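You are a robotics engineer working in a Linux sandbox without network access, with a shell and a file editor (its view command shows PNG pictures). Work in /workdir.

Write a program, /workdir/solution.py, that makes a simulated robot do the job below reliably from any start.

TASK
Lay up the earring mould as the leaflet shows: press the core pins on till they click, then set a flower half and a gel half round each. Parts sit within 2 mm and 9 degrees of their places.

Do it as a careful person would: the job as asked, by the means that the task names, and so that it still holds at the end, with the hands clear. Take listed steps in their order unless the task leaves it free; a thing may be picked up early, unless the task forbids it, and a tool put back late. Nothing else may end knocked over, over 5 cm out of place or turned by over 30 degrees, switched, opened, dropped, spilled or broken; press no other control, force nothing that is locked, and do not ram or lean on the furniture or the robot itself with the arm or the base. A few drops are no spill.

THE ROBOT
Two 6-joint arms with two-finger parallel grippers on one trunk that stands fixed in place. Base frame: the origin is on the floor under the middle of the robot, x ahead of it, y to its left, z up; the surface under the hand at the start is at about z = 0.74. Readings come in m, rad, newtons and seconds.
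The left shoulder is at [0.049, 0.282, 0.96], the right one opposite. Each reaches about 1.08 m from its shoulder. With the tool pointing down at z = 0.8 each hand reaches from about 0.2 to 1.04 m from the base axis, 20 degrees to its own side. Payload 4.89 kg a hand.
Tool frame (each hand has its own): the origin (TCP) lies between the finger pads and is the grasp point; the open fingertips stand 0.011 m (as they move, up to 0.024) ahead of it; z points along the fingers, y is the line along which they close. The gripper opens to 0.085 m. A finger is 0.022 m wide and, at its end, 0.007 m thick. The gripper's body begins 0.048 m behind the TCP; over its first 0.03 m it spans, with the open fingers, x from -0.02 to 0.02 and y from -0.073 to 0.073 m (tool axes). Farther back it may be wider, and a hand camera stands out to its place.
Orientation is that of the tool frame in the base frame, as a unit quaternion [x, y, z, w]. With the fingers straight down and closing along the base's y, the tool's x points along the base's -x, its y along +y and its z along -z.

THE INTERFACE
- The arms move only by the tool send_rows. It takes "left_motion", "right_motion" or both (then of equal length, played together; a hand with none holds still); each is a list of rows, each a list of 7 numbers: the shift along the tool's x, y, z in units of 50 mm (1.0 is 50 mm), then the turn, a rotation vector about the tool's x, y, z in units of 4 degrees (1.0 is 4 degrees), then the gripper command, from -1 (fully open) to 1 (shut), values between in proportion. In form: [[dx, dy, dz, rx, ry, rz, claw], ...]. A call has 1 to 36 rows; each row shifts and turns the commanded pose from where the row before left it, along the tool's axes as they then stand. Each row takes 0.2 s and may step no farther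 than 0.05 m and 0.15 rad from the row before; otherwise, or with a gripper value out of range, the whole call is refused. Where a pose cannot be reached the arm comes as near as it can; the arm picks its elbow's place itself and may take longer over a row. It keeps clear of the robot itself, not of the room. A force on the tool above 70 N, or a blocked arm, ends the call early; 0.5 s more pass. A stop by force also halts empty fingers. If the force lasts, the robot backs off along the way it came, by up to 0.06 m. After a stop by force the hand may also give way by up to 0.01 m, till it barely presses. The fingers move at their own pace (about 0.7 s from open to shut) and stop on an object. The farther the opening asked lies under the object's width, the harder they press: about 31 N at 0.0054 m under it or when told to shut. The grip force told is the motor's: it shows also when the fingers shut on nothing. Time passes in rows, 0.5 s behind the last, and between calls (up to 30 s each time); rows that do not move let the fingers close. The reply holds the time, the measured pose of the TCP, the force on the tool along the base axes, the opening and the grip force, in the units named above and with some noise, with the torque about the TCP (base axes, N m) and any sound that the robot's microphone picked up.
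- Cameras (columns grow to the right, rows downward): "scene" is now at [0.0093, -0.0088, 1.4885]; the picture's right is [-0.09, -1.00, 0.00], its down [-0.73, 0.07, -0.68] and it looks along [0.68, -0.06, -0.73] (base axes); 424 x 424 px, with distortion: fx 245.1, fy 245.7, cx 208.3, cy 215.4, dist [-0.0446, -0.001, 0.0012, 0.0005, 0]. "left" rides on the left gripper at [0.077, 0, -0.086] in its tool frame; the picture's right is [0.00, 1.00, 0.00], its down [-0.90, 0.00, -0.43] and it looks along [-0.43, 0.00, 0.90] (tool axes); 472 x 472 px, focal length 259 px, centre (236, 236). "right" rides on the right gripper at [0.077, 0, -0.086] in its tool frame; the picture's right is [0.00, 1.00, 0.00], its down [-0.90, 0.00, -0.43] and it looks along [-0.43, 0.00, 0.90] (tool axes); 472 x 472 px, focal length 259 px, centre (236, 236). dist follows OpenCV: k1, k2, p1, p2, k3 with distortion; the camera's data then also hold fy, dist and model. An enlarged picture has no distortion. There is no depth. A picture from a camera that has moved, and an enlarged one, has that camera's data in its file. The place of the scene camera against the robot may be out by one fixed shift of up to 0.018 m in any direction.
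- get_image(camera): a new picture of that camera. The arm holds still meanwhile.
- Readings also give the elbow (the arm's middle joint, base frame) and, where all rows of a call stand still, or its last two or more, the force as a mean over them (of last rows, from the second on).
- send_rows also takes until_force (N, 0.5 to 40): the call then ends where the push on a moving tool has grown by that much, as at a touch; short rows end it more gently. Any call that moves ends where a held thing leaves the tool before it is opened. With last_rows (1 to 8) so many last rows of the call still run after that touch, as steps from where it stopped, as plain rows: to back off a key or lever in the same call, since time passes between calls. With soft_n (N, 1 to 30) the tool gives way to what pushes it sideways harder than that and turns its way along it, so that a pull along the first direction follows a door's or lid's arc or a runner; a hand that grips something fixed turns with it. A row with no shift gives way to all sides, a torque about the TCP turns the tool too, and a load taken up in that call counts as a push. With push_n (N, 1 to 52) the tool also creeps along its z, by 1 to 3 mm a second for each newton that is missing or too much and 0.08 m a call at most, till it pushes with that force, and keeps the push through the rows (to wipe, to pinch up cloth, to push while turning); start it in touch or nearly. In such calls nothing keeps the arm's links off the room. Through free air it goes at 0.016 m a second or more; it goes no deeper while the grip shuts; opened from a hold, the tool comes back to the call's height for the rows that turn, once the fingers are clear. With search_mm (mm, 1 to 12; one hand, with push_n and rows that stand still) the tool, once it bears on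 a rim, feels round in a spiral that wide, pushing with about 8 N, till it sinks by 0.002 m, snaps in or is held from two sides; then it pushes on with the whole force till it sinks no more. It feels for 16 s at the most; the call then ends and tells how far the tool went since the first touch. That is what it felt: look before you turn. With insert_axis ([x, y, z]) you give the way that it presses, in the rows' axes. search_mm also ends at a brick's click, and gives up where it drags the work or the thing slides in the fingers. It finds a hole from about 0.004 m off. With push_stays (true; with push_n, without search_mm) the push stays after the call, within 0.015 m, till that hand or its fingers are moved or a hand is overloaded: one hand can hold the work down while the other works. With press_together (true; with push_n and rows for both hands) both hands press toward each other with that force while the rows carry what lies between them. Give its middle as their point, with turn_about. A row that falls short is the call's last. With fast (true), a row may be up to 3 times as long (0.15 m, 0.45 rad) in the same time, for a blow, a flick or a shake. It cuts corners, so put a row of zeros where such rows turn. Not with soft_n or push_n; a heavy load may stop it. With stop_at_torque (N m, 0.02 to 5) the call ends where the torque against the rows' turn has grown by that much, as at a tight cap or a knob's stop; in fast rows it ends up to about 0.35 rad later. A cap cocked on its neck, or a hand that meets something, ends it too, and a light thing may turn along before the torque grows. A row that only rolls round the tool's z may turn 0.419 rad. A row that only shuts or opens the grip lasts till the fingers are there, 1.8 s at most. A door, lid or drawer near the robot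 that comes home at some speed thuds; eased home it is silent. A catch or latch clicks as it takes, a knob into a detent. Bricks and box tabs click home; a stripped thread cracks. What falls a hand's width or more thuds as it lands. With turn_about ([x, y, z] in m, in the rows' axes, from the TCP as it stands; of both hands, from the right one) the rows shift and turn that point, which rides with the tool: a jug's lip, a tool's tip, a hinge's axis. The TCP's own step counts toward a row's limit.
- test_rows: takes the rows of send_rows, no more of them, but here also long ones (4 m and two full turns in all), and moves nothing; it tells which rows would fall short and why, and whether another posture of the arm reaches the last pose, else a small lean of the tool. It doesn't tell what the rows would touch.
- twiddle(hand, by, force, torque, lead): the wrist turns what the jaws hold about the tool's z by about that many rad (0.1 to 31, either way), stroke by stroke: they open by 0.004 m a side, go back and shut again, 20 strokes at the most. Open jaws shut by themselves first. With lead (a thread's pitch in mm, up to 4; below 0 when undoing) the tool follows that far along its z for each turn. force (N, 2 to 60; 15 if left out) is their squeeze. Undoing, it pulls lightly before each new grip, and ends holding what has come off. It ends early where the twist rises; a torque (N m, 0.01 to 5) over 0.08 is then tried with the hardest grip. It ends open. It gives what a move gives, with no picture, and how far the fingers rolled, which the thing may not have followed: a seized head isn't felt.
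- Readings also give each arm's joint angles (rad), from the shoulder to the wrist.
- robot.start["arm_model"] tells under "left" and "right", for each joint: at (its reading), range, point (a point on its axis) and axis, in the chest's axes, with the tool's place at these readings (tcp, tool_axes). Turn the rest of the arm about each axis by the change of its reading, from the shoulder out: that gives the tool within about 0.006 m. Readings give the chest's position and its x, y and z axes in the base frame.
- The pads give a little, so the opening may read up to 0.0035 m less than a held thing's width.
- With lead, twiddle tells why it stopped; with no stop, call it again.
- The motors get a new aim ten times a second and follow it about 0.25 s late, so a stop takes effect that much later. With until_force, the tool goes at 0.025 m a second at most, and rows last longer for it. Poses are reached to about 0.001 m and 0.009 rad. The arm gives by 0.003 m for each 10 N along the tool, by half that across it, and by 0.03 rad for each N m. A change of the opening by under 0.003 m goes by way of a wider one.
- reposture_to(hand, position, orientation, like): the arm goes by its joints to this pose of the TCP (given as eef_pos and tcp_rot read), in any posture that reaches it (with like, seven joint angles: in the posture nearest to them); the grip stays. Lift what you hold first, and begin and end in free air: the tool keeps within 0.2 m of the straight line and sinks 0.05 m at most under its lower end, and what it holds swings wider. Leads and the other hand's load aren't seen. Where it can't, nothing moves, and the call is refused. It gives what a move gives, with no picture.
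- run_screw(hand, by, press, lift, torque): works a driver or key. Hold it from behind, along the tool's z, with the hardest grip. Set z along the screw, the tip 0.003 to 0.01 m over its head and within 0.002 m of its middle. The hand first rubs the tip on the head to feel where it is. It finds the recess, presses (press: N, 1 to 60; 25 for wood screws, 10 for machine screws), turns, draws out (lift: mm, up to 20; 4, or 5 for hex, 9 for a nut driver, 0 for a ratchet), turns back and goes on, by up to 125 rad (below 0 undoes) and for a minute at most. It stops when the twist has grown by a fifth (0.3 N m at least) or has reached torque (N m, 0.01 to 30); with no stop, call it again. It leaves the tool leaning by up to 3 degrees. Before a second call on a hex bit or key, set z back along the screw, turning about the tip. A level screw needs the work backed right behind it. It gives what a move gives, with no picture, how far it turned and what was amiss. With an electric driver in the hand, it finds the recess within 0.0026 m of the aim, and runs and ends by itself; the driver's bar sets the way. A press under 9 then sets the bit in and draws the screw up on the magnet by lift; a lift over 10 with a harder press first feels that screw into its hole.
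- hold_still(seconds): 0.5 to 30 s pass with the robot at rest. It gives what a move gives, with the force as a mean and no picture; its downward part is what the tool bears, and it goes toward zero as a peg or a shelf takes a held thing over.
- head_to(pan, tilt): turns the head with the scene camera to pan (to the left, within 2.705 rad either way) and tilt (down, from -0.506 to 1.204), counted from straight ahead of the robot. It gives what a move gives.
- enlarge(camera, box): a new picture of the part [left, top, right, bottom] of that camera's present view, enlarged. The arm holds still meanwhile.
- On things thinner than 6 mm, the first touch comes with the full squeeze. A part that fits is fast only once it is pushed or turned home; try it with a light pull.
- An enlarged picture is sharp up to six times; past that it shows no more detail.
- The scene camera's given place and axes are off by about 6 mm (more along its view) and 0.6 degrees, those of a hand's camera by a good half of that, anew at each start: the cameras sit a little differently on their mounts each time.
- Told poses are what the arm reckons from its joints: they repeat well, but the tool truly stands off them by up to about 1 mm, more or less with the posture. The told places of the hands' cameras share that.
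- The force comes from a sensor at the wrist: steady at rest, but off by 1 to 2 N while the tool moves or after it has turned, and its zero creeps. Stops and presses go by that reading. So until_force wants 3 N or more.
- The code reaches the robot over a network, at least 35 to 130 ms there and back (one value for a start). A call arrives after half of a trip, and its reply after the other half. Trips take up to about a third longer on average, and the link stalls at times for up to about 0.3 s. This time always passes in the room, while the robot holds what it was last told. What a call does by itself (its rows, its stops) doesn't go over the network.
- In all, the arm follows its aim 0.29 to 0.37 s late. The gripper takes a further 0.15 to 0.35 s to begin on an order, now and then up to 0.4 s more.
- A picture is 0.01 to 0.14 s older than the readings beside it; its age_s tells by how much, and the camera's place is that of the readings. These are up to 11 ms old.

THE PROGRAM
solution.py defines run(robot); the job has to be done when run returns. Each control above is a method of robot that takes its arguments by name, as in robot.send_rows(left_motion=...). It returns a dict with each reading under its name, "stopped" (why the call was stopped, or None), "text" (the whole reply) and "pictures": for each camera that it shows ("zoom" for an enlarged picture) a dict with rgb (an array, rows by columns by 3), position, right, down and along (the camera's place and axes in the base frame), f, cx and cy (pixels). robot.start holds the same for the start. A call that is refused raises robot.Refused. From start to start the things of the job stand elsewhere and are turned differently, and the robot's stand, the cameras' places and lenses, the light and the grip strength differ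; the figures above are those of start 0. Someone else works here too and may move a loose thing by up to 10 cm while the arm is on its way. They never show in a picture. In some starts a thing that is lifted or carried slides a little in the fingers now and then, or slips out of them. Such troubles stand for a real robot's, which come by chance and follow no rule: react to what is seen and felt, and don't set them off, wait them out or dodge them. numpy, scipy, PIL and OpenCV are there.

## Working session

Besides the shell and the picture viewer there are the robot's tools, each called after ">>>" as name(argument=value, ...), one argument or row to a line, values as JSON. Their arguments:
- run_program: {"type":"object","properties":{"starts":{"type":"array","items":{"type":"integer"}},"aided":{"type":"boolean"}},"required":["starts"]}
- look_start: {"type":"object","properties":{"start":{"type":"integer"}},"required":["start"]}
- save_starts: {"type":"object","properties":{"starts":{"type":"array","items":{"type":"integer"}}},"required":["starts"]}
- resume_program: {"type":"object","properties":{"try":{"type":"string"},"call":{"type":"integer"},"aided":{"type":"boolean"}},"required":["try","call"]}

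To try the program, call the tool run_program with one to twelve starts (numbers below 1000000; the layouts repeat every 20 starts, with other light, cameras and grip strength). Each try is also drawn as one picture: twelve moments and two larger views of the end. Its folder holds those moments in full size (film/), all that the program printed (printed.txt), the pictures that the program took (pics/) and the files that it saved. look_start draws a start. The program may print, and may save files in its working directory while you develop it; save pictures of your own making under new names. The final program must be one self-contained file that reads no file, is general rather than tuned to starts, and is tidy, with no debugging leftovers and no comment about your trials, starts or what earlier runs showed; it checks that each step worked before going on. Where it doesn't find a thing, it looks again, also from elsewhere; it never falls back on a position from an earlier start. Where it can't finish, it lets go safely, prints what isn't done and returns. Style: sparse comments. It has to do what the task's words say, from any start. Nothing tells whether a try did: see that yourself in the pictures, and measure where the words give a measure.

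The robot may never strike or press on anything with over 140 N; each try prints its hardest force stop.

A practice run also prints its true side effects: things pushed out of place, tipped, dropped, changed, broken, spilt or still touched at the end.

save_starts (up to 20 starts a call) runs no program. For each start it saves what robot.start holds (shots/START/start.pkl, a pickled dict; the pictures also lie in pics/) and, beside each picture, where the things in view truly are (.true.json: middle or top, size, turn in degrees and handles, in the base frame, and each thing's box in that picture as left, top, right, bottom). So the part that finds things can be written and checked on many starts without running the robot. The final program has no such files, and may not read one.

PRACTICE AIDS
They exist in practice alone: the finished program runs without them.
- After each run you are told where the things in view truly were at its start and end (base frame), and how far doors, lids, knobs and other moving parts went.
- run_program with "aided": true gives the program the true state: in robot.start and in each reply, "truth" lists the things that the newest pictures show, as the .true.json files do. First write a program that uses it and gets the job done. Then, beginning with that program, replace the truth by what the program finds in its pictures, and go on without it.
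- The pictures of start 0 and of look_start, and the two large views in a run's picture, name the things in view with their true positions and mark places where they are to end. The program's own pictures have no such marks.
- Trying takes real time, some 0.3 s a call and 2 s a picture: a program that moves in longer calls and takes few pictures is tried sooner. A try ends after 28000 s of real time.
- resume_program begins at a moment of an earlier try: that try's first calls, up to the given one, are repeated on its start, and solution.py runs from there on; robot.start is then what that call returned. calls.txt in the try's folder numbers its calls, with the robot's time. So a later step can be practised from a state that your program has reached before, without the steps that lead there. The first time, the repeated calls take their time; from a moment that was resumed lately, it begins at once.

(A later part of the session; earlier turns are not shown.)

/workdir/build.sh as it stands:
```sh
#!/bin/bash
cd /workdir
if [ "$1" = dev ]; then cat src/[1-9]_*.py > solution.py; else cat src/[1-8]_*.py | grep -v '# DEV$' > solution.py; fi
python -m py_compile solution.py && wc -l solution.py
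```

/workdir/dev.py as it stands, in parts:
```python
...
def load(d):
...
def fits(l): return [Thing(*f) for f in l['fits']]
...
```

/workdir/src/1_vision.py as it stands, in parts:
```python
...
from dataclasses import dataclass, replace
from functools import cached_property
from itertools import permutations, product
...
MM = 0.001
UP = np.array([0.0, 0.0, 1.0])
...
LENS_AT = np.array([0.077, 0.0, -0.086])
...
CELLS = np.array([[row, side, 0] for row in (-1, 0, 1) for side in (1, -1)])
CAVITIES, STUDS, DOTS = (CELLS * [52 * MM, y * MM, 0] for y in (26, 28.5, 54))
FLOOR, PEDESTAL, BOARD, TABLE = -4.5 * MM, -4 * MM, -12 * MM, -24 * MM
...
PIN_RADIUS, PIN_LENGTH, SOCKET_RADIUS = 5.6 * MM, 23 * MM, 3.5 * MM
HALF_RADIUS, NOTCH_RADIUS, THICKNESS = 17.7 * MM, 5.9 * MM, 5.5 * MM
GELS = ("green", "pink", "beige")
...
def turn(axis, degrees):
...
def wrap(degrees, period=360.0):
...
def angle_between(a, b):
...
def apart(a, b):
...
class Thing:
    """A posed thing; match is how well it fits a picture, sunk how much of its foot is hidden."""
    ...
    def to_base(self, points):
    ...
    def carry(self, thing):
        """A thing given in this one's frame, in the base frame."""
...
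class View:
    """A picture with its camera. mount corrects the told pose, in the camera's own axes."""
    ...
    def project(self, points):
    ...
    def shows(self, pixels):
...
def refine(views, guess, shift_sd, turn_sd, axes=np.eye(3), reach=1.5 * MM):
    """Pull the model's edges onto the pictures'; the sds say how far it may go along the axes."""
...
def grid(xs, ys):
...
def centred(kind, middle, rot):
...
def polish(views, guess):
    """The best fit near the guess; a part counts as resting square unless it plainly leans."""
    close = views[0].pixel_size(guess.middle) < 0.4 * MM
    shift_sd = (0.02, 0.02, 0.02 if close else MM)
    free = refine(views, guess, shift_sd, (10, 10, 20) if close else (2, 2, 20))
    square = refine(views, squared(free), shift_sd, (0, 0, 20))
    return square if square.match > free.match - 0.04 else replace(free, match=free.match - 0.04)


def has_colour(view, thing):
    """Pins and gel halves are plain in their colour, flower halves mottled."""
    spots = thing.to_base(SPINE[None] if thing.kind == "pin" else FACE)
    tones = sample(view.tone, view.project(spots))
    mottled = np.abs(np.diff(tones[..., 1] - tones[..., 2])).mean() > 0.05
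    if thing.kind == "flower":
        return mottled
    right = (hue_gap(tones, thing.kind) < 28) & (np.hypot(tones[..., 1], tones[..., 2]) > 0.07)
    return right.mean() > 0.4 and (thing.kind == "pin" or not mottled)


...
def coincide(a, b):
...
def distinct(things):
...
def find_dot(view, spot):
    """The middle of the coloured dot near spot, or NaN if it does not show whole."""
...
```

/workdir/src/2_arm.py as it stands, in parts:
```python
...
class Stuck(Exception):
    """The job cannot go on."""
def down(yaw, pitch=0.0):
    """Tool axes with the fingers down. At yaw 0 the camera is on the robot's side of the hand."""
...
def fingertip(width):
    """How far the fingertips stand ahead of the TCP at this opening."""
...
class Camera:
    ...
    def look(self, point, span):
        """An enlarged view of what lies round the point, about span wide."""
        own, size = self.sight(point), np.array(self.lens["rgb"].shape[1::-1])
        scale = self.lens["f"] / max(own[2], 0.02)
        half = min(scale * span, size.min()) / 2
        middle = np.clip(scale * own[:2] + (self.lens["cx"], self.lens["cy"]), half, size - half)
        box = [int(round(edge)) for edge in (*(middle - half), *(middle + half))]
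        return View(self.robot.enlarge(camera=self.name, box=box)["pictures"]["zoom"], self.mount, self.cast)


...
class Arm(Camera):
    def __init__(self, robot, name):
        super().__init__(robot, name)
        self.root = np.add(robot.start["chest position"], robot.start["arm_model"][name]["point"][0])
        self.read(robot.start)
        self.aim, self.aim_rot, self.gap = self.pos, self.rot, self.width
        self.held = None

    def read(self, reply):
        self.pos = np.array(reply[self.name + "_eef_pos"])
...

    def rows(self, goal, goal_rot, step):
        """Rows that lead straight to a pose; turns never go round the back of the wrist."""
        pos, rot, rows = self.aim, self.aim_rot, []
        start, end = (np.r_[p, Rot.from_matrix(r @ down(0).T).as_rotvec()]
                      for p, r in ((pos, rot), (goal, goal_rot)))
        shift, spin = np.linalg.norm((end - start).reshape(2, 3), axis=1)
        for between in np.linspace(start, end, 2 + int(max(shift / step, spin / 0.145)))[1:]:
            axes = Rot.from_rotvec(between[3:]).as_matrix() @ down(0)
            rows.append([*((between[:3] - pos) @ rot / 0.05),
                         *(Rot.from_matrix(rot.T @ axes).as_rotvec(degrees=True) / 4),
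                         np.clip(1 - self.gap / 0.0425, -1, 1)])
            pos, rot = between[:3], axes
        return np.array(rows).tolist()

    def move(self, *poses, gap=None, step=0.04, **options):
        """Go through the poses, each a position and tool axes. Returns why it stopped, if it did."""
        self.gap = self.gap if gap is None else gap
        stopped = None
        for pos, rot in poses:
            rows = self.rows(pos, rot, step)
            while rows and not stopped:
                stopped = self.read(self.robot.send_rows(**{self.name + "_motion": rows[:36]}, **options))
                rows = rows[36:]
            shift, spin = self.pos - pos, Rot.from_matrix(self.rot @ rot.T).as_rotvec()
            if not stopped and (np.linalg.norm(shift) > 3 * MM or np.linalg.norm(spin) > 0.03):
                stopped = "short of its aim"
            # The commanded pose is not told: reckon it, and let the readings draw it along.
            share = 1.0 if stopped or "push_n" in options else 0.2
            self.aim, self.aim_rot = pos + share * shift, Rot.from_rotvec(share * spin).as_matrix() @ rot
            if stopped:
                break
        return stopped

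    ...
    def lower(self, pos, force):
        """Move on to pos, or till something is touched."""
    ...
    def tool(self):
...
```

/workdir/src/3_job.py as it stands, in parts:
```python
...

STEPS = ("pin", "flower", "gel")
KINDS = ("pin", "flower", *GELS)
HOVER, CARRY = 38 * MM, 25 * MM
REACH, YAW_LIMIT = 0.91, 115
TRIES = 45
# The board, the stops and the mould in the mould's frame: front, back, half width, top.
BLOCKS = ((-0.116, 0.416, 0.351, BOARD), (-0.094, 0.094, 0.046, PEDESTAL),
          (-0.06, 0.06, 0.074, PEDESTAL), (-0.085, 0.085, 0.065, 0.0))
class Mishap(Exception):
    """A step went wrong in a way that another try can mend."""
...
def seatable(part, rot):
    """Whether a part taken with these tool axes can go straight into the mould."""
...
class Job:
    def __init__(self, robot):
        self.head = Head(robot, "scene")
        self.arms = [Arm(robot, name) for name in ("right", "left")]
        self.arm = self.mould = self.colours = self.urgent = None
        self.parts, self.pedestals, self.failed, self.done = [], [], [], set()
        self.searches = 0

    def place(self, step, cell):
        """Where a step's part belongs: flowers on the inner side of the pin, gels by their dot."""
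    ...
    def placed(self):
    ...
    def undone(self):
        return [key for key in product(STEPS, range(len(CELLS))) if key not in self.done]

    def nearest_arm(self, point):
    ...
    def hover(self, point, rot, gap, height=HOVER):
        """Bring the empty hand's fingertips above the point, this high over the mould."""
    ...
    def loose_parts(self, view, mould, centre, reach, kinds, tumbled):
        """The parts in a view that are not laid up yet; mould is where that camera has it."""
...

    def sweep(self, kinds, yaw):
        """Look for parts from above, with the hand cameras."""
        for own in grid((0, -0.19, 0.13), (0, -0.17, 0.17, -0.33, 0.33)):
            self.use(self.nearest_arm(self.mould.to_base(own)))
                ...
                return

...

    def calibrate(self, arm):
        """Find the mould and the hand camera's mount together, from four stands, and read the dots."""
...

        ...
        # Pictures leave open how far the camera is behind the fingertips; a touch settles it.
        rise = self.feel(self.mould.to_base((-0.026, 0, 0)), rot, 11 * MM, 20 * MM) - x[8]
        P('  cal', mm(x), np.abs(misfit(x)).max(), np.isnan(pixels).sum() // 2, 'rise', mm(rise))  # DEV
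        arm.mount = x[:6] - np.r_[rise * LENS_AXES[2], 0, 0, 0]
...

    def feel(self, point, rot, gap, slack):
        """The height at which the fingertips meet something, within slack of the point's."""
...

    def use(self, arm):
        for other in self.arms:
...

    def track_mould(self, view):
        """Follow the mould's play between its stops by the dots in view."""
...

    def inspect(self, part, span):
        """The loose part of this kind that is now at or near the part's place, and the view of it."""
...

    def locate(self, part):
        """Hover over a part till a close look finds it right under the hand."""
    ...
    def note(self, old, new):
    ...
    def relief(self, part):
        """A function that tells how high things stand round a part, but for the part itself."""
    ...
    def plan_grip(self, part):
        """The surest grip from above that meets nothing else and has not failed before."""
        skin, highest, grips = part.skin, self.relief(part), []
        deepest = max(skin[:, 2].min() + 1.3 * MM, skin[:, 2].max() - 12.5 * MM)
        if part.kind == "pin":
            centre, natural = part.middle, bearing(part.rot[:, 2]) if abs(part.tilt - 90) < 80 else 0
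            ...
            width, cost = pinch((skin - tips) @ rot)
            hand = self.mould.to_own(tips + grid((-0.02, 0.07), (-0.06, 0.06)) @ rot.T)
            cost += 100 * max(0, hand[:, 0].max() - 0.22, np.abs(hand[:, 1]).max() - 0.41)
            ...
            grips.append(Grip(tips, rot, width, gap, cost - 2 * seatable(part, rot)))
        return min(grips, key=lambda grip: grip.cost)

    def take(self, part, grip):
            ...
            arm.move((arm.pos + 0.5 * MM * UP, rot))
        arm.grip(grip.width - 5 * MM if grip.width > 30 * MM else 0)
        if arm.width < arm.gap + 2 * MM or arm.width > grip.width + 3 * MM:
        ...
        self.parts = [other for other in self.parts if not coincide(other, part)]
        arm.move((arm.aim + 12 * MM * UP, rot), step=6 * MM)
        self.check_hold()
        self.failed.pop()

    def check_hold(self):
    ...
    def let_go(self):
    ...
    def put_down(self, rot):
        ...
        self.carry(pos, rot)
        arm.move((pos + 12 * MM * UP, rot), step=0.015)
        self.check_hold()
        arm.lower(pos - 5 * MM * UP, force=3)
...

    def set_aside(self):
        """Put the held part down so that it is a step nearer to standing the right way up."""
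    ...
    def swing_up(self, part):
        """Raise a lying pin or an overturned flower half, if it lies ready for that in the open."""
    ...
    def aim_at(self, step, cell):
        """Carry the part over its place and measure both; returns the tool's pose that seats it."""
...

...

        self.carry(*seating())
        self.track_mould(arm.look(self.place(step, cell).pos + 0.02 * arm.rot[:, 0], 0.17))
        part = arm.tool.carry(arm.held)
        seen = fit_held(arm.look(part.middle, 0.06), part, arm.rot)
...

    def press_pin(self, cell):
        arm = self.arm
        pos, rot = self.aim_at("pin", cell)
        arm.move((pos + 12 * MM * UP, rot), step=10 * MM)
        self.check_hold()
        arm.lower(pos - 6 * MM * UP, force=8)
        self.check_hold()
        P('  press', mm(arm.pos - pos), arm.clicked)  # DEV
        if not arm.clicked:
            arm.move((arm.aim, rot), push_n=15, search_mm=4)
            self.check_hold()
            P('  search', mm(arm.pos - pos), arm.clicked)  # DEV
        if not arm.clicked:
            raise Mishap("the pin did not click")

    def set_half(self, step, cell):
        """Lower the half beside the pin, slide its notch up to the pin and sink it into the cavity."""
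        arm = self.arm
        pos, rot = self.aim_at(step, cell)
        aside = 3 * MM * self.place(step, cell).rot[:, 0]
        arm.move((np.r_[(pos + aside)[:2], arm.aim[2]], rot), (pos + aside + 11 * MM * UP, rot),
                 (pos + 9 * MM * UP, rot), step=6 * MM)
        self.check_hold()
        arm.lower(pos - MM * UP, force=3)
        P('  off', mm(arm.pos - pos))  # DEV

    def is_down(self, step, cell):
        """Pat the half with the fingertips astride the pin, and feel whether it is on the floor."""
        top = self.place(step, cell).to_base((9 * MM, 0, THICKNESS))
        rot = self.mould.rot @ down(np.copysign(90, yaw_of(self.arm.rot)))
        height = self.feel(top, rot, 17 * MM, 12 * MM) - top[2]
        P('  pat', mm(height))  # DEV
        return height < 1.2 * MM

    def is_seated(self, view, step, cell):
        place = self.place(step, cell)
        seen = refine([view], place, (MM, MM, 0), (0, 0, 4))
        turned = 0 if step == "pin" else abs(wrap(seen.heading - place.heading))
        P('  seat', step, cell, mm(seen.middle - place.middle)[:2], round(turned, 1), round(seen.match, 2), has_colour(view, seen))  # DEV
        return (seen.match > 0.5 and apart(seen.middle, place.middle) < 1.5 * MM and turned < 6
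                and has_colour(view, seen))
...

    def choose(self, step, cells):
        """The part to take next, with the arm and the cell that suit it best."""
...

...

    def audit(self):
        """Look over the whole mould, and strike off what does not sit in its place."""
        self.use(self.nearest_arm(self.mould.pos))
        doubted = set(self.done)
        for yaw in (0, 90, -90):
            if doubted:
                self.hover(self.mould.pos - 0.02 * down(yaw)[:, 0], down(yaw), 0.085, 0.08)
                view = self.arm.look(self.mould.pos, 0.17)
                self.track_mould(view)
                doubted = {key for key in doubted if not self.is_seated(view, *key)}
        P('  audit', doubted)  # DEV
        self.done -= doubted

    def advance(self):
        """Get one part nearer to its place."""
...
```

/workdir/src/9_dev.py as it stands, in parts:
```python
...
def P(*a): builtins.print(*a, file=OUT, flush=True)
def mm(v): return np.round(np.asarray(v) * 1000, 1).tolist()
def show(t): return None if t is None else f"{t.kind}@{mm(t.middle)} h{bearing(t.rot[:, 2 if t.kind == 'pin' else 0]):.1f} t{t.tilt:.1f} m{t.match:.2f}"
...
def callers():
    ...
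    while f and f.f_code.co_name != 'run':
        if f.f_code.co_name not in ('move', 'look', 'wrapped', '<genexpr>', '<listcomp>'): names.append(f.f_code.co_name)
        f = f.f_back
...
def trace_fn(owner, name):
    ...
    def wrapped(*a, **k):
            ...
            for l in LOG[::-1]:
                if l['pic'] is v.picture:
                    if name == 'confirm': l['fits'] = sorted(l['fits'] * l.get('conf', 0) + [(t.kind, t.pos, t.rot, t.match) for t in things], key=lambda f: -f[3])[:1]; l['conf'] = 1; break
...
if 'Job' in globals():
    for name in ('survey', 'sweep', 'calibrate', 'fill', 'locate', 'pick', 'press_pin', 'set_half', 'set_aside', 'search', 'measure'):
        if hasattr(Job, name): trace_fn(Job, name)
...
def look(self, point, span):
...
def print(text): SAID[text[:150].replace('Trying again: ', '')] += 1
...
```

```bash
cd /workdir && cp -r src old/src_v2 && python - <<'E'
import re
def sub(path, old, new):
    s=open(path).read()
    assert s.count(old)==1,(path,old,s.count(old))
    open(path,'w').write(s.replace(old,new))
def between(path, a, b, new):
    s=open(path).read(); i=s.index(a); j=s.index(b,i)
    open(path,'w').write(s[:i]+new+s[j:])
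open('ed.py','w').write('''
def sub(path, old, new):
    s=open(path).read()
    assert s.count(old)==1,(path,old,s.count(old))
    open(path,'w').write(s.replace(old,new))
def between(path, a, b, new):
    s=open(path).read(); i=s.index(a); j=s.index(b,i)
    open(path,'w').write(s[:i]+new+s[j:])
V,A,J,D='src/1_vision.py','src/2_arm.py','src/3_job.py','src/9_dev.py'
''')
V,A,J,D='src/1_vision.py','src/2_arm.py','src/3_job.py','src/9_dev.py'
sub(A,'''        return View(self.robot.enlarge(camera=self.name, box=box)["pictures"]["zoom"], self.mount, self.cast)
''','''        return View(self.picture(box), self.mount, self.cast)

    def picture(self, box):
        return self.robot.enlarge(camera=self.name, box=box)["pictures"]["zoom"]
''')
sub(A,'''        self.held = None

    def read''','''        self.held, self.at_rest = None, True

    def read''')
sub(A,'''    def rows(self, goal''','''    def picture(self, box):
        """The camera is placed by the tool's reading at rest, so that eye and hand share one frame."""
        if not self.at_rest:
            self.read(self.robot.hold_still(seconds=0.5))
            self.at_rest = True
        return dict(super().picture(box), position=self.tool.to_base(LENS_AT))

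    def rows(self, goal''')
sub(A,'''        stopped = None
        for pos''','''        stopped, self.at_rest = None, False
        for pos''')
sub(V,'''    return square if square.match > free.match - 0.04 else replace(free, match=free.match - 0.04)
''','''    part = square if square.match > free.match - 0.04 else replace(free, match=free.match - 0.04)
    if part.kind in GELS and part.tilt > 91:
        return replace(centred(part.kind, part.middle, part.rot @ turn("x", 180)), match=part.match)
    return part
''')
sub(V,'''    """Pins and gel halves are plain in their colour, flower halves mottled."""
''','''    """Pins and gel halves are plain in their colour, flower halves mottled; edge on, it doesn't show."""
    if thing.kind != "pin" and abs(angle_between(thing.rot[:, 2], view.eye - thing.middle) - 90) < 20:
        return False
''')
sub(J,'''TRIES = 45
''','''TRIES = 45
MOULD_GIVE = 1.1 * MM
''')
sub(J,'''        self.searches = 0

    def place''','''        self.searched = 0

    def place''')
between(J,'    def sweep(','    def calibrate(','''    def peer(self, own, yaw, missing):
        """Look for the missing kinds with a hand camera, round a spot given in the mould's frame."""
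        self.use(self.nearest_arm(self.mould.to_base(own)))
        centre = self.mould.to_base(own + PEDESTAL * UP)
        self.hover(centre - 0.04 * down(yaw)[:, 0], down(yaw), 0.085, 0.12)
        found = self.loose_parts(self.arm.look(centre, 0.22), self.mould, centre, 0.13, missing, missing)
        self.parts = distinct(self.parts + found)

    def search(self, missing):
        """Look in ever more places till a missing part turns up, be it in its own cavity."""
        looks = [self.audit]
        for yaw in (0, 80, -80):
            looks.append(partial(self.survey, missing, wide=yaw != 0))
            looks += [partial(self.peer, own, yaw, missing) for own in LOOKOUTS]
        done = set(self.done)
        while done == self.done and not any(part.kind in missing for part in self.parts):
            if self.searched == len(looks):
                raise Stuck(f"no loose {' or '.join(sorted(missing))} part is to be found")
            self.searched += 1
            looks[self.searched - 1]()

''')
sub(J,'''# The board, the stops''','''LOOKOUTS = grid((0, -0.19, 0.13), (0, -0.17, 0.17, -0.33, 0.33))
# The board, the stops''')
sub(V,'from functools import cached_property','from functools import cached_property, partial')
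sub(J,'''        rise = self.feel(self.mould.to_base((-0.026, 0, 0)), rot, 11 * MM, 20 * MM) - x[8]
''','''        rise = self.feel(self.mould.to_base((-0.026, 0, -MOULD_GIVE)), rot, 11 * MM, slack=22 * MM)
        if abs(rise) > 20 * MM:
            raise Mishap("the fingers do not feel the mould where it is seen")
''')
between(J,'    def feel(','    def use(','''    def feel(self, point, rot, gap, force=4, slack=12 * MM):
        """How far above the point the fingertips meet something."""
        arm, pos = self.arm, point + fingertip(gap) * UP
        self.hover(point, rot, gap)
        if not arm.move((pos + slack * UP, rot), until_force=6):
            arm.lower(pos - slack * UP, force)
        height = arm.pos[2] - fingertip(arm.width) - point[2]
        self.let_go()
        return height

''')
sub(J,'''        skin, highest, grips = part.skin, self.relief(part), []
''','''        skin, highest, grips = part.skin, self.relief(part), []
        pins = np.reshape([thing.pos for thing in self.placed() if thing.kind == "pin"], (-1, 3))
''')
sub(J,'''            hand = self.mould''','''            # Fingers that shut round a seated pin would lift the whole mould.
            if width < WIDE and (np.abs((pins - tips) @ rot)[:, :2] < (18 * MM, gap / 2)).all(1).any():
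                continue
            hand = self.mould''')
sub(J,'''        return min(grips, key=lambda grip: grip.cost)
''','''        if not grips:
            raise Mishap(f"the fingers cannot get at the {part.kind} part")
        return min(grips, key=lambda grip: grip.cost)
''')
sub(J,'''HOVER, CARRY = 38 * MM, 25 * MM''','''HOVER, CARRY, WIDE = 38 * MM, 25 * MM, 30 * MM''')
sub(J,'grip.width > 30 * MM else 0','grip.width >= WIDE else 0')
sub(J,'skin[:, 2].min() + 1.3 * MM','skin[:, 2].min() + 0.7 * MM')
sub(J,'''        arm.move((arm.aim + 12 * MM * UP, rot), step=6 * MM)
        self.check_hold()
''','''        stopped = arm.move((arm.aim + 12 * MM * UP, rot), step=5 * MM, until_force=8)
        self.check_hold()
        if stopped:
            self.let_go()
            raise Mishap("what the fingers closed on does not come away")
''')
sub(J,'''        arm.move((pos + 12 * MM * UP, rot), step=0.015)
''','''        arm.move((pos + 12 * MM * UP, rot), until_force=6)
''')
between(J,'    def press_pin(','    def choose(','''    def press_pin(self, cell):
        arm = self.arm
        pos, rot = self.aim_at("pin", cell)
        self.approach(rot, pos + 12 * MM * UP)
        arm.lower(pos - 7 * MM * UP, force=14)
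        self.check_hold()
        P('  press', mm(arm.pos - pos), arm.clicked)  # DEV
        if not arm.clicked:
            arm.move((arm.aim, rot), push_n=18, search_mm=4)
            self.check_hold()
            P('  search', mm(arm.pos - pos), arm.clicked)  # DEV
        if not arm.clicked and arm.pos[2] > pos[2] + MM:
            raise Mishap("the pin did not click")
        return arm.clicked

    def set_half(self, step, cell):
        """Lower the half beside the pin, slide its notch up to the pin and sink it into the cavity."""
        arm = self.arm
        pos, rot = self.aim_at(step, cell)
        beside = pos + 3 * MM * self.place(step, cell).rot[:, 0]
        self.approach(rot, np.r_[beside[:2], arm.aim[2]], beside + 11 * MM * UP, pos + 9 * MM * UP)
        for _ in range(2):
            if arm.pos[2] > pos[2] + 4 * MM:
                arm.lower(pos - MM * UP, force=3.5)
        P('  off', mm(arm.pos - pos))  # DEV

    def approach(self, rot, *route):
        stopped = self.arm.move(*((pos, rot) for pos in route), step=5 * MM, until_force=6)
        self.check_hold()
        if stopped:
            raise Mishap("the part met something above its place")

    def is_down(self, step, cell):
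        """Press on a pin's top, or on a half astride its pin, and feel whether it is right down."""
        place = self.place(step, cell)
        if step == "pin":
            height = self.feel(place.to_base(PIN_LENGTH * UP), down(0), 0, force=14)
        else:
            height = self.feel(place.to_base((9 * MM, 0, THICKNESS)), down(place.heading + 180), 17 * MM)
        P('  pat', mm(height))  # DEV
        return abs(height) < 1.3 * MM

    def looks_seated(self, view, step, cell):
        place = self.place(step, cell)
        seen = refine([view], place, (MM, MM, 0), (0, 0, 4))
        turned = 0 if step == "pin" else abs(wrap(seen.heading - place.heading))
        P('  seat', step, cell, mm(seen.middle - place.middle)[:2], round(turned, 1), round(seen.match, 2), has_colour(view, seen))  # DEV
        return (seen.match > 0.5 and apart(seen.middle, place.middle) < 1.7 * MM and turned < 7
                and has_colour(view, seen))

    def verify(self, step, cell, clicked=False):
        """Tick a place off if its part sits there by touch and by sight, else strike it off."""
        self.done.discard((step, cell))
        if clicked or self.is_down(step, cell):
            view = self.view_cell(cell)
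            if self.looks_seated(view, step, cell):
                self.done.add((step, cell))
                self.parts = [part for part in self.parts if not coincide(part, self.place(step, cell))]
        return (step, cell) in self.done

    def fill(self, step, cell, part):
        arm = self.arm
        part = self.locate(part)
        self.searched = 0
        for key in self.undone():
            place = self.place(*key)
            if place.kind == part.kind and apart(place.middle, part.middle) < 4 * MM and part.tilt < 25:
                if self.verify(*key):
                    return
        if self.swing_up(part):
            return
        grip = self.plan_grip(part)
        self.take(part, grip)
        if not seatable(part, grip.rot) or apart(arm.root, self.place(step, cell).pos) > REACH:
            return self.set_aside()
        clicked = self.press_pin(cell) if step == "pin" else self.set_half(step, cell)
        self.let_go()
        if not self.verify(step, cell, clicked):
            self.note(None, replace(self.place(step, cell), sunk=0))
            raise Mishap(f"the {part.kind} part does not sit in its place")

''')
sub(J,'''        self.track_mould(arm.look(self.place(step, cell).pos + 0.02 * arm.rot[:, 0], 0.17))
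''','''        self.view_cell(cell)
''')
sub(J,'''    def inspect(self''','''    def view_cell(self, cell):
        view = self.arm.look(self.mould.to_base(STUDS[cell]) + 0.02 * self.arm.rot[:, 0], 0.16)
        self.track_mould(view)
        return view

    def inspect(self''')
between(J,'    def audit(','    def advance(','''    def audit(self):
        """Look over the whole mould, and check each place that does not look as it should."""
        self.use(self.nearest_arm(self.mould.pos))
        self.hover(self.mould.pos - 0.02 * down(0)[:, 0], down(0), 0.085, 0.08)
        view = self.arm.look(self.mould.pos, 0.17)
        self.track_mould(view)
        doubted = [key for key in PLACES if self.looks_seated(view, *key) != (key in self.done)]
        P('  audit', doubted)  # DEV
        for key in doubted:
            self.verify(*key)

''')
sub(J,'''[key for key in product(STEPS, range(len(CELLS))) if key not in self.done]''','[key for key in PLACES if key not in self.done]')
sub(J,'''STEPS = ("pin", "flower", "gel")
''','''PLACES = list(product(("pin", "flower", "gel"), range(len(CELLS))))
''')
sub(D,"'survey', 'sweep',","'survey', 'peer', 'verify',")
sub(D,"if l['pic'] is v.picture:","if l['pic']['rgb'] is v.picture['rgb']:")
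sub(D,"not in ('move', 'look',","not in ('move', 'look', 'picture',")
E
./build.sh dev
cat > sm.py <<'E'
import sys,re
for d in sys.argv[1:]:
    print('==',d)
    out=''
    for l in open(d+'/out.txt'):
        l=l.rstrip()
        if l.startswith('> fill'): out+='\n'+' '.join(l.split()[2:4])+':'
        elif l.startswith('MISHAP'): out+=' !!'+l[6:]
        elif re.match(r'> (survey|peer|set_aside|search)',l): out+=' '+l.split()[1].upper()
        elif l.startswith('  cal'): out+='\ncal res %.2f rise %s'%(float(l.split('] ')[1].split()[0]),l.split()[-1])
        elif l.startswith('  held'):
            m=re.match(r'  held \S+ (\[.*?\]) \[(.*?)\] (\S+)',l); out+=' H%s%s %s'%(m[1].replace(' ',''),[round(float(x)) for x in m[2].split()],m[3])
        elif l.startswith('  audit'): out+='\n'+l
        elif re.match(r'  (press|search|off|pat) ',l): out+=' '+l.strip().replace(', ',',')
        elif l.startswith('> verify'): ver=1
        elif l.startswith('< verify'): ver=0
        elif l.startswith('  seat') and ver: out+=' seat '+' '.join(l.split()[3:]).replace(', ',',')
    print(out.replace('True','T').replace('False','F').replace('-0.0','0').replace('0.0,','0,'))
E
```

```text
1296 solution.py
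```

>>> run_program(
  starts=[0,1,3,5],
  aided=true,
)

```text
start 0: the program ran to its end; ended at 671 s after 478 calls; force stops 0; side effects: none; picture: runs/016_start0/film.png
truly, at the start (base frame, m): flower half middle [0.495, 0.08, 0.763], turned -90.0 degrees; beige gel half middle [0.563, -0.272, 0.763], turned -90.0 degrees; flower half middle [0.495, 0.01, 0.763], turned -90.0 degrees; beige gel half middle [0.563, -0.342, 0.763], turned -90.0 degrees; flower half middle [0.563, 0.08, 0.763], turned -90.0 degrees; pink gel half middle [0.631, -0.272, 0.763], turned -90.0 degrees; flower half middle [0.563, 0.01, 0.763], turned -90.0 degrees; pink gel half middle [0.631, -0.342, 0.763], turned -90.0 degrees; flower half middle [0.631, 0.08, 0.763], turned -90.0 degrees; green gel half middle [0.495, -0.272, 0.763], turned -90.0 degrees; flower half middle [0.631, 0.01, 0.763], turned -90.0 degrees; green gel half middle [0.495, -0.342, 0.763], turned -90.0 degrees; core pin middle [0.695, -0.08, 0.763], turned 115.0 degrees; core pin middle [0.678, -0.2, 0.763], turned -50.0 degrees; core pin middle [0.6, -0.04, 0.763], turned 101.0 degrees; core pin middle [0.434, -0.165, 0.751], turned -41.0 degrees
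truly, at the end (base frame, m): flower half middle [0.507, -0.106, 0.762], turned -91.0 degrees; beige gel half middle [0.508, -0.089, 0.762], turned -92.0 degrees; flower half middle [0.508, -0.143, 0.762], turned 90.0 degrees; beige gel half middle [0.507, -0.161, 0.762], turned 90.0 degrees; flower half middle [0.559, -0.106, 0.762], turned -91.0 degrees; pink gel half middle [0.56, -0.089, 0.762], turned -90.0 degrees; flower half middle [0.559, -0.143, 0.762], turned 91.0 degrees; pink gel half middle [0.559, -0.161, 0.762], turned 91.0 degrees; flower half middle [0.611, -0.106, 0.762], turned -93.0 degrees; green gel half middle [0.612, -0.089, 0.762], turned -92.0 degrees; flower half middle [0.612, -0.143, 0.762], turned 89.0 degrees; green gel half middle [0.611, -0.161, 0.762], turned 90.0 degrees; core pin middle [0.611, -0.096, 0.771], turned 116.0 degrees; core pin middle [0.611, -0.153, 0.771], turned -51.0 degrees; core pin middle [0.559, -0.096, 0.771], turned 100.0 degrees; core pin middle [0.507, -0.153, 0.771], turned -40.0 degrees
{'The mould is laid up.': 1}

start 1: the program ran to its end; ended at 719 s after 498 calls; force stops 0; side effects: none; picture: runs/016_start1/film.png
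truly, at the start (base frame, m): flower half middle [0.645, 0.13, 0.763], turned -90.0 degrees; beige gel half middle [0.713, -0.222, 0.763], turned -90.0 degrees; flower half middle [0.645, 0.06, 0.763], turned -90.0 degrees; beige gel half middle [0.713, -0.292, 0.763], turned -90.0 degrees; flower half middle [0.713, 0.13, 0.763], turned -90.0 degrees; pink gel half middle [0.781, -0.222, 0.763], turned -90.0 degrees; flower half middle [0.713, 0.06, 0.763], turned -90.0 degrees; pink gel half middle [0.781, -0.292, 0.763], turned -90.0 degrees; flower half middle [0.781, 0.13, 0.763], turned -90.0 degrees; green gel half middle [0.645, -0.222, 0.763], turned -90.0 degrees; flower half middle [0.781, 0.06, 0.763], turned -90.0 degrees; green gel half middle [0.645, -0.292, 0.763], turned -90.0 degrees; core pin middle [0.864, 0.049, 0.763], turned -80.0 degrees; core pin middle [0.605, -0.406, 0.763], turned -59.0 degrees; core pin middle [0.874, 0.164, 0.763], turned 124.0 degrees; core pin middle [0.587, 0.076, 0.751], turned 75.0 degrees
truly, at the end (base frame, m): flower half middle [0.658, -0.057, 0.762], turned -91.0 degrees; beige gel half middle [0.658, -0.039, 0.762], turned -89.0 degrees; flower half middle [0.762, -0.093, 0.762], turned 89.0 degrees; beige gel half middle [0.658, -0.112, 0.762], turned 90.0 degrees; flower half middle [0.71, -0.057, 0.762], turned -90.0 degrees; pink gel half middle [0.71, -0.039, 0.762], turned -90.0 degrees; flower half middle [0.658, -0.094, 0.762], turned 90.0 degrees; pink gel half middle [0.71, -0.111, 0.762], turned 90.0 degrees; flower half middle [0.762, -0.056, 0.762], turned -90.0 degrees; green gel half middle [0.762, -0.039, 0.762], turned -90.0 degrees; flower half middle [0.71, -0.094, 0.762], turned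 90.0 degrees; green gel half middle [0.762, -0.111, 0.762], turned 90.0 degrees; core pin middle [0.762, -0.046, 0.771], turned -78.0 degrees; core pin middle [0.658, -0.104, 0.771], turned -58.0 degrees; core pin middle [0.71, -0.047, 0.771], turned 124.0 degrees; core pin middle [0.762, -0.103, 0.771], turned -55.0 degrees
{'The mould is laid up.': 1}

start 3: the program ran to its end; ended at 627 s after 461 calls; force stops 0; side effects: none; picture: runs/016_start3/film.png
truly, at the start (base frame, m): flower half middle [0.545, 0.08, 0.763], turned -90.0 degrees; beige gel half middle [0.613, -0.272, 0.763], turned -90.0 degrees; flower half middle [0.545, 0.01, 0.763], turned -90.0 degrees; beige gel half middle [0.613, -0.342, 0.763], turned -90.0 degrees; flower half middle [0.613, 0.08, 0.763], turned -90.0 degrees; pink gel half middle [0.681, -0.272, 0.763], turned -90.0 degrees; flower half middle [0.613, 0.01, 0.763], turned -90.0 degrees; pink gel half middle [0.681, -0.342, 0.763], turned -90.0 degrees; flower half middle [0.681, 0.08, 0.763], turned -90.0 degrees; green gel half middle [0.545, -0.272, 0.763], turned -90.0 degrees; flower half middle [0.681, 0.01, 0.763], turned -90.0 degrees; green gel half middle [0.545, -0.342, 0.763], turned -90.0 degrees; core pin middle [0.486, 0.113, 0.751], turned 147.0 degrees; core pin middle [0.769, -0.254, 0.763], turned -153.0 degrees; core pin middle [0.761, -0.127, 0.763], turned -72.0 degrees; core pin middle [0.519, -0.315, 0.763], turned 137.0 degrees
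truly, at the end (base frame, m): flower half middle [0.558, -0.107, 0.762], turned -89.0 degrees; beige gel half middle [0.558, -0.089, 0.762], turned -90.0 degrees; flower half middle [0.558, -0.143, 0.762], turned 89.0 degrees; beige gel half middle [0.558, -0.161, 0.762], turned 91.0 degrees; flower half middle [0.609, -0.107, 0.762], turned -91.0 degrees; pink gel half middle [0.61, -0.089, 0.762], turned -91.0 degrees; flower half middle [0.61, -0.143, 0.762], turned 90.0 degrees; pink gel half middle [0.61, -0.161, 0.762], turned 89.0 degrees; flower half middle [0.662, -0.107, 0.762], turned -90.0 degrees; green gel half middle [0.662, -0.089, 0.762], turned -90.0 degrees; flower half middle [0.662, -0.143, 0.762], turned 90.0 degrees; green gel half middle [0.662, -0.161, 0.762], turned 89.0 degrees; core pin middle [0.558, -0.097, 0.771], turned 147.0 degrees; core pin middle [0.662, -0.154, 0.771], turned -151.0 degrees; core pin middle [0.662, -0.097, 0.771], turned -73.0 degrees; core pin middle [0.558, -0.154, 0.771], turned 138.0 degrees
{'The mould is laid up.': 1}

start 5: the program ran to its end; ended at 755 s after 548 calls; force stops 0; side effects: none; picture: runs/016_start5/film.png
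truly, at the start (base frame, m): flower half middle [0.495, 0.13, 0.763], turned -90.0 degrees; beige gel half middle [0.563, -0.222, 0.763], turned -90.0 degrees; flower half middle [0.495, 0.06, 0.763], turned -90.0 degrees; beige gel half middle [0.563, -0.292, 0.763], turned -90.0 degrees; flower half middle [0.563, 0.13, 0.763], turned -90.0 degrees; pink gel half middle [0.631, -0.222, 0.763], turned -90.0 degrees; flower half middle [0.563, 0.06, 0.763], turned -90.0 degrees; pink gel half middle [0.631, -0.292, 0.763], turned -90.0 degrees; flower half middle [0.631, 0.13, 0.763], turned -90.0 degrees; green gel half middle [0.495, -0.222, 0.763], turned -90.0 degrees; flower half middle [0.631, 0.06, 0.763], turned -90.0 degrees; green gel half middle [0.495, -0.292, 0.763], turned -90.0 degrees; core pin middle [0.429, -0.116, 0.745], turned 93.0 degrees; core pin middle [0.653, 0.241, 0.763], turned -70.0 degrees; core pin middle [0.535, -0.346, 0.763], turned 100.0 degrees; core pin middle [0.449, 0.077, 0.763], turned 162.0 degrees
truly, at the end (base frame, m): flower half middle [0.508, -0.056, 0.762], turned -92.0 degrees; beige gel half middle [0.508, -0.038, 0.762], turned -90.0 degrees; flower half middle [0.508, -0.093, 0.762], turned 90.0 degrees; beige gel half middle [0.508, -0.111, 0.762], turned 90.0 degrees; flower half middle [0.56, -0.056, 0.762], turned -92.0 degrees; pink gel half middle [0.561, -0.038, 0.762], turned -91.0 degrees; flower half middle [0.561, -0.093, 0.762], turned 90.0 degrees; pink gel half middle [0.56, -0.111, 0.762], turned 90.0 degrees; flower half middle [0.612, -0.056, 0.762], turned -91.0 degrees; green gel half middle [0.612, -0.038, 0.762], turned -91.0 degrees; flower half middle [0.613, -0.093, 0.762], turned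 90.0 degrees; green gel half middle [0.612, -0.111, 0.762], turned 88.0 degrees; core pin middle [0.56, -0.046, 0.771], turned -10.0 degrees; core pin middle [0.56, -0.103, 0.771], turned -167.0 degrees; core pin middle [0.612, -0.046, 0.771], turned -70.0 degrees; core pin middle [0.612, -0.103, 0.771], turned 100.0 degrees
{'The mould is laid up.': 1}
```

```bash
cd /workdir && python sm.py runs/016_start0 runs/016_start1 runs/016_start5
```

```text
== runs/016_start0
 SURVEY
cal res 0.40 rise 12.6
pin 4: H[-0.5,0.5,0.0][0, 0, 0] 0.77 press [0.8,0.8,-0.8] T seat [0.9,0.1] 0 0.91 T
pin 5: H[-0.3,0.1,0.0][0, 0, 0] 0.79 press [0.9,0.2,-0.5] T seat [0.7,0.0] 0 0.93 T
pin 3: H[-0.2,0,0][0, 0, 0] 0.79 press [1.0,0,-0.3] T seat [0.7,0.0] 0 0.92 T
pin 1: H[-0.3,0.1,0.0][0, 0, 0] 0.84 press [0.9,0.2,-0.3] T seat [0.7,0] 0 0.9 T
pin 0: H[-0.2,0.2,0.0][0, 0, 0] 0.85 press [1.0,0,-0.3] T seat [0.7,0.1] 0 0.91 T
pin 2: H[-0.3,0.2,0.0][0, 0, 0] 0.8 press [0.9,-0.1,-0.4] T seat [0.8,0.0] 0 0.92 T
  audit []
flower 4: H[-0.6,0,0.0][0, 0, 0] 0.73 off [-0.4,0.1,3.1] pat 0.1 seat [-0.3,0.8] 1.4 0.88 T
flower 0: H[-0.1,0,0][0, 0, 0] 0.74 off [-0.4,-0.3,3.0] pat 0.2 seat [-0.1,0.9] 1.0 0.88 T
flower 2: H[-0.5,-0.2,0][0, 0, 0] 0.71 off [-0.3,0.2,2.5] pat 0.2 seat [-0.1,0.9] 0.4 0.88 T
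flower 5: H[-0.2,0.3,0.0][0, 0, 0] 0.77 off [-0.5,-0.1,3.3] pat 0.3 seat [0.2,-0.9] 0.6 0.88 T
flower 1: H[-0.4,0.5,0.0][0, 0, 0] 0.78 off [-0.2,-0.1,3.4] pat 0 seat [0.1,-0.7] 0.2 0.88 T
flower 3: H[-0.6,0.6,0.0][0, 0, 0] 0.78 off [-0.2,-0.1,3.1] pat 0.2 seat [-0.1,-0.9] 0.3 0.89 T
  audit []
gel 5: H[-0.5,0,1.5][-1, 1, -1] 0.96 off [-0.1,0.4,1.7] pat 0.3 seat [-0.1,0.2] 0.5 0.9 T
gel 4: H[-0.9,0.6,1.4][-2, 2, -1] 0.96 off [-0.1,0.4,2.4] pat 0.1 seat [0.3,-0.2] 2.1 0.9 T
gel 3: H[-0.4,0,0][0, 0, 0] 0.87 off [-0.3,-0.3,3.1] pat 0.3 seat [0,0.2] 0.8 0.91 T
gel 1: H[-0.8,-0.1,1.4][-1, 1, 0] 0.95 off [0.2,-0.1,2.2] pat 0.2 seat [0,0.2] 0.2 0.86 T
gel 2: H[-1.0,0.6,1.6][1, 0, -12] 0.93 off [0.2,0.9,3.3] pat 0.1 seat [-0.1,-0.1] 0.4 0.91 T
gel 0: H[0.4,0.5,0][0, 0, -1] 0.92 off [-0.2,0.4,3.8] pat 0.2 seat [0.1,-0.1] 1.4 0.87 T
  audit [('gel', 2), ('gel', 3)] pat 0.2 seat [0,-0.1] 0.4 0.91 T pat 0.3 seat [0.1,0.2] 1.1 0.9 T
== runs/016_start1
 SURVEY
cal res 0.36 rise 0.1
cal res 0.34 rise 1.5
pin 4: H[-1.0,0.3,0][0, 0, 0] 0.72 press [0.6,-0.2,-0.7] T seat [0.8,0.0] 0 0.85 T
pin 2: H[-0.8,0,0.0][0, 0, 0] 0.73 press [-0.2,0.9,4.0] F search [1.2,-0.5,-0.4] T seat [0.8,0.0] 0 0.88 T
pin 0: H[-0.8,0.1,0][0, 0, 0] 0.77 press [1.2,-0.1,-0.8] T seat [0.8,0.0] 0 0.86 T
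pin 5: H[-0.6,0.1,0.0][0, 0, 0] 0.79 press [1.5,0.7,-0.3] T seat [0.7,0.1] 0 0.86 T
pin 1: H[-0.9,0.3,0][0, 0, 0] 0.77 press [-0.5,0.9,3.9] F search [2.2,-0.4,-0.8] T seat [0.8,-0.2] 0 0.85 T
pin 3: H[-0.5,0,0.0][0, 0, 0] 0.77 press [0.4,0.1,-0.5] T seat [0.6,0.1] 0 0.87 T
  audit []
flower 4: H[-0.7,0.1,0.0][0, 0, 0] 0.72 off [-0.2,0.2,3.9] pat 0.4 seat [-0.4,1.1] 0.1 0.88 T
flower 0: H[-0.4,0.4,0.0][0, 0, -1] 0.72 off [0.1,0.4,2.3] pat 0.2 seat [-0.2,0.8] 1.1 0.88 T
flower 2: H[0.1,0.1,0][0, 0, 0] 0.73 off [0.3,-0.2,2.8] pat 0.1 seat [-0.3,0.9] 0.6 0.88 T
flower 3: H[0,0,0][0, 0, 0] 0.75 off [0,0.4,2.5] pat 0.3 seat [0.2,-1.0] 0.5 0.9 T
flower 1: H[-0.2,0.1,0.0][0, 0, 0] 0.76 off [-0.6,-0.2,3.2] pat 0 seat [-0.2,-0.9] 1.4 0.89 T
flower 5: H[0.1,0.1,0][0, 0, 0] 0.73 off [0.3,-0.1,3.3] pat 0.3 seat [0.2,-0.5] 1.1 0.89 T
  audit []
gel 5: H[-0.9,0.1,1.7][0, 1, 0] 0.94 off [-0.4,-0.2,2.8] pat 0.5 seat [-0.2,0.3] 0.8 0.91 T
gel 4: H[-0.5,0.2,0.0][0, 0, 0] 0.9 off [-0.2,0.3,3.8] pat 0.5 seat [0.2,0.0] 0.0 0.94 T
gel 3: H[-0.3,-0.1,0][0, 0, 1] 0.89 off [-0.3,-0.5,3.5] pat 0.2 seat [-0.2,0.3] 0.4 0.91 T
gel 1: H[0.2,0.1,0.0][0, 0, 0] 0.91 off [0.5,0.3,3.7] pat 0.4 seat [-0.1,-0.1] 0.0 0.89 T
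gel 2: H[0,0.2,0.0][0, 0, 0] 0.92 off [0.2,-0.1,3.7] pat 0.5 seat [0.1,0] 0.1 0.93 T
gel 0: H[0.2,-0.1,0.0][0, 0, 0] 0.91 off [0.2,0.4,3.1] pat 0.3 seat [0.1,-0.3] 0.1 0.89 T
  audit []
== runs/016_start5
 SURVEY
cal res 0.44 rise 7.3
cal res 0.28 rise 0.5
pin 4: H[-0.3,0.2,0][0, 0, 0] 0.74 press [0.9,-0.4,-0.3] T seat [0.7,0.0] 0 0.89 T
pin 1: H[-0.6,0,0][0, 0, 0] 0.81 press [-0.4,-1.1,4.0] F search [1.8,1.1,-0.9] T seat [0.6,0.0] 0 0.87 T
pin 3: H[-0.9,0,0.0][0, 0, 0] 0.74 press [0.7,0,-0.6] T seat [0.7,0] 0 0.9 T
pin 0: H[-0.6,0.2,0.0][0, 0, 0] 0.79 press [0.2,0.2,-0.3] T seat [0.7,0.1] 0 0.88 T
pin 5: H[-0.7,0,0][0, 0, 0] 0.81 press [1.0,-0.2,-0.6] T seat [0.6,0.0] 0 0.91 T
pin 2: SET_ASIDE
pin 2: SET_ASIDE
pin 2:
pin 2: H[-0.8,0,0][0, 0, 0] 0.79 press [1.2,-0.4,-0.6] T seat [0.7,0.0] 0 0.92 T
  audit []
flower 4: H[0.2,0,0][0, 0, 0] 0.76 off [-0.9,-0.2,3.3] pat 0.1 seat [-0.2,1.0] 0.8 0.87 T
flower 0: H[-0.6,0.1,0.0][0, 0, 0] 0.75 off [0.8,-0.1,3.1] pat 0.1 seat [-0.1,0.8] 2.3 0.87 T
flower 2: H[0.2,0,0][0, 0, 0] 0.75 off [-0.4,-0.2,3.3] pat 0.2 seat [-0.4,1.1] 2.7 0.87 T
flower 5: H[-0.3,0,0.0][0, 0, 0] 0.79 off [0.4,-0.2,2.4] pat 0 seat [0.1,-0.9] 0.2 0.86 T
flower 1: H[-0.5,-0.1,0][0, 0, 0] 0.79 off [0.1,0.4,2.5] pat 0.2 seat [0.1,-0.8] 0.5 0.88 T
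flower 3: H[-0.3,-0.1,0][0, 0, 0] 0.8 off [-0.2,0.3,2.9] pat 0.1 seat [-0.4,-0.8] 0.0 0.86 T
  audit []
gel 5: H[-1.4,-0.1,1.6][0, 2, 0] 0.96 off [0.1,0.5,2.2] pat 0.1 seat [0,0.0] 1.4 0.93 T
gel 4: H[-1.1,-0.1,1.7][0, 2, 0] 0.96 off [-0.8,-0.2,1.6] pat 0.2 seat [-0.1,-0.1] 0.8 0.93 T
gel 3: H[-0.5,0.1,1.5][-1, 1, -1] 0.94 off [0.5,0.3,2.6] pat 0.3 seat [0.1,0.1] 0.6 0.94 T
gel 1: H[-1.3,-0.1,1.5][0, 2, 0] 0.95 off [-0.1,0.3,1.8] pat 0.2 seat [-0.2,0.2] 1.1 0.88 T
gel 2: H[-0.9,0,0][0, 0, 1] 0.94 off [0,-0.2,3.3] pat 0.2 seat [0.2,-0.2] 1.4 0.9 T
gel 0: H[0.3,-0.1,0][0, 0, 0] 0.91 off [-0.2,0.1,3.2] pat 0.1 seat [-0.1,0.1] 0.1 0.9 T
  audit [('gel', 2)] pat 0 seat [0.2,-0.1] 1.4 0.92 T
```

```bash
cd /workdir && cat > t11.py <<'E'
exec(open('dev.py').read())
for d in sys.argv[1:]:
    L=load(d)
    ls=[l for l in L if l['cam']=='right' and l['tag'].startswith(('view_cell<verify','audit'))]
    ai=[i for i,l in enumerate(ls) if l['tag'].startswith('audit')][-1]
    ls=ls[ai-4:ai+1]
    vs=[view(l) for l in ls]; M=Thing('mould',*ls[-1]['mould'])
    print(d,mm(M.pos))
    # dots by triangulation
    out=[]
    for dot in M.to_base(DOTS):
        A=np.zeros((3,3));b=np.zeros(3);n=0
        for v in vs:
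            p=find_dot(v,dot)
            if not np.isnan(p[0]):
                r=(p-v.eye)/np.linalg.norm(p-v.eye);Q=np.eye(3)-np.outer(r,r);A+=Q;b+=Q@p;n+=1
        if n>2: out.append(np.linalg.solve(A,b)-dot)
    print(' dots',mm(np.mean(out,0)),len(out))
    for step in ('pin','flower'):
        o=[]
        for c in range(4):
            side=-CELLS[c][1]
            pl=M.carry(Thing(step,STUDS[c]+FLOOR*UP,turn('z',90*side),sunk=5.5*MM if step=='pin' else 4.5*MM))
            f=refine([v for v in vs if v.shows(v.project(pl.skin)).all()],pl,(2*MM,2*MM,2*MM),(0,0,3)); o.append(np.r_[f.pos-pl.pos,f.match/1000])
        print(' ',step,mm(o))
    for k in KINDS:
        z=[(f.pos-l['mould'][0])[2] for l in L if l['tag'].startswith('inspect') for f in fits(l) if f.kind==k and f.tilt<1]
        print('  raw',k,mm(z))
E
python t11.py runs/016_start{0,1,3,5}
```

```text
runs/016_start0 [560.2, -124.2, 764.2]
 dots [-0.1, -0.3, 0.0] 4
  pin [[-0.1, -0.2, 0.7, 0.7], [-0.1, -0.3, 0.6, 0.8], [-0.1, -0.3, 0.8, 0.8], [-0.3, -0.3, 0.9, 0.8]]
  flower [[0.0, -0.1, 1.1, 0.6], [0.2, -0.2, 1.2, 0.6], [-0.3, -0.2, 1.2, 0.6], [-0.4, -0.4, 1.3, 0.6]]
  raw pin [-11.2, -11.5, -10.8, -11.6, -23.2, -11.2, -10.9]
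  raw flower [-3.6, -3.5, -3.5, -3.5, -3.3, -3.3]
  raw green [-4.1, -4.1]
  raw pink [-3.9, -3.6]
  raw beige [-4.4, -4.1]
runs/016_start1 [709.7, -75.3, 763.7]
 dots [0.3, -0.1, 0.4] 4
  pin [[0.2, -0.1, 1.0, 0.7], [0.5, -0.3, 1.1, 0.7], [0.1, 0.2, 1.0, 0.7], [0.4, 0.1, 1.3, 0.7]]
  flower [[0.0, -0.1, 1.3, 0.6], [0.7, -0.3, 1.5, 0.6], [-0.1, -0.1, 0.8, 0.6], [0.3, -0.0, 1.6, 0.6]]
  raw pin [-11.6, -11.5, -23.4, -11.2, -12.0, -11.9]
  raw flower [-4.0, -3.9, -3.8, -3.5, -3.9, -3.6]
  raw green [-3.5, -3.5]
  raw pink [-3.7, -3.2]
  raw beige [-3.8, -3.8]
runs/016_start3 [609.9, -124.5, 763.7]
 dots [-0.1, -0.3, -0.2] 4
  pin [[-0.1, -0.2, 0.7, 0.7], [-0.1, -0.2, 0.5, 0.7], [0.0, -0.1, 0.8, 0.7], [0.0, -0.3, 0.7, 0.7]]
  flower [[0.0, -0.4, 0.5, 0.5], [-0.0, 0.1, 1.1, 0.6], [-0.2, -0.4, 0.3, 0.5], [0.0, -0.3, 1.1, 0.6]]
  raw pin [-23.7, -23.5, -11.8, -11.4, -11.7, -11.6]
  raw flower [-3.7, -3.5, -3.6, -3.4, -3.5, -3.4]
  raw green [-4.2, -4.2]
  raw pink [-4.1, -3.9]
  raw beige [-4.3, -4.4]
runs/016_start5 [560.7, -74.4, 764.2]
 dots [-0.2, 0.1, 0.3] 4
  pin [[-0.1, 0.2, 1.0, 0.7], [-0.2, 0.2, 1.0, 0.7], [-0.2, 0.0, 1.0, 0.7], [-0.3, 0.1, 1.0, 0.7]]
  flower [[-0.1, 0.1, 1.3, 0.6], [-0.4, 0.2, 1.4, 0.6], [-0.4, -0.1, 1.1, 0.6], [-0.0, 0.1, 1.4, 0.6]]
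  raw pin [-11.4, -25.0, -24.9, -11.1, -11.9, -25.5]
  raw flower [-3.2, -3.4, -3.6, -3.4, -3.4, -3.1]
  raw green [-4.0, -4.0]
  raw pink [-3.3, -3.8]
  raw beige [-4.4, -4.5]
```

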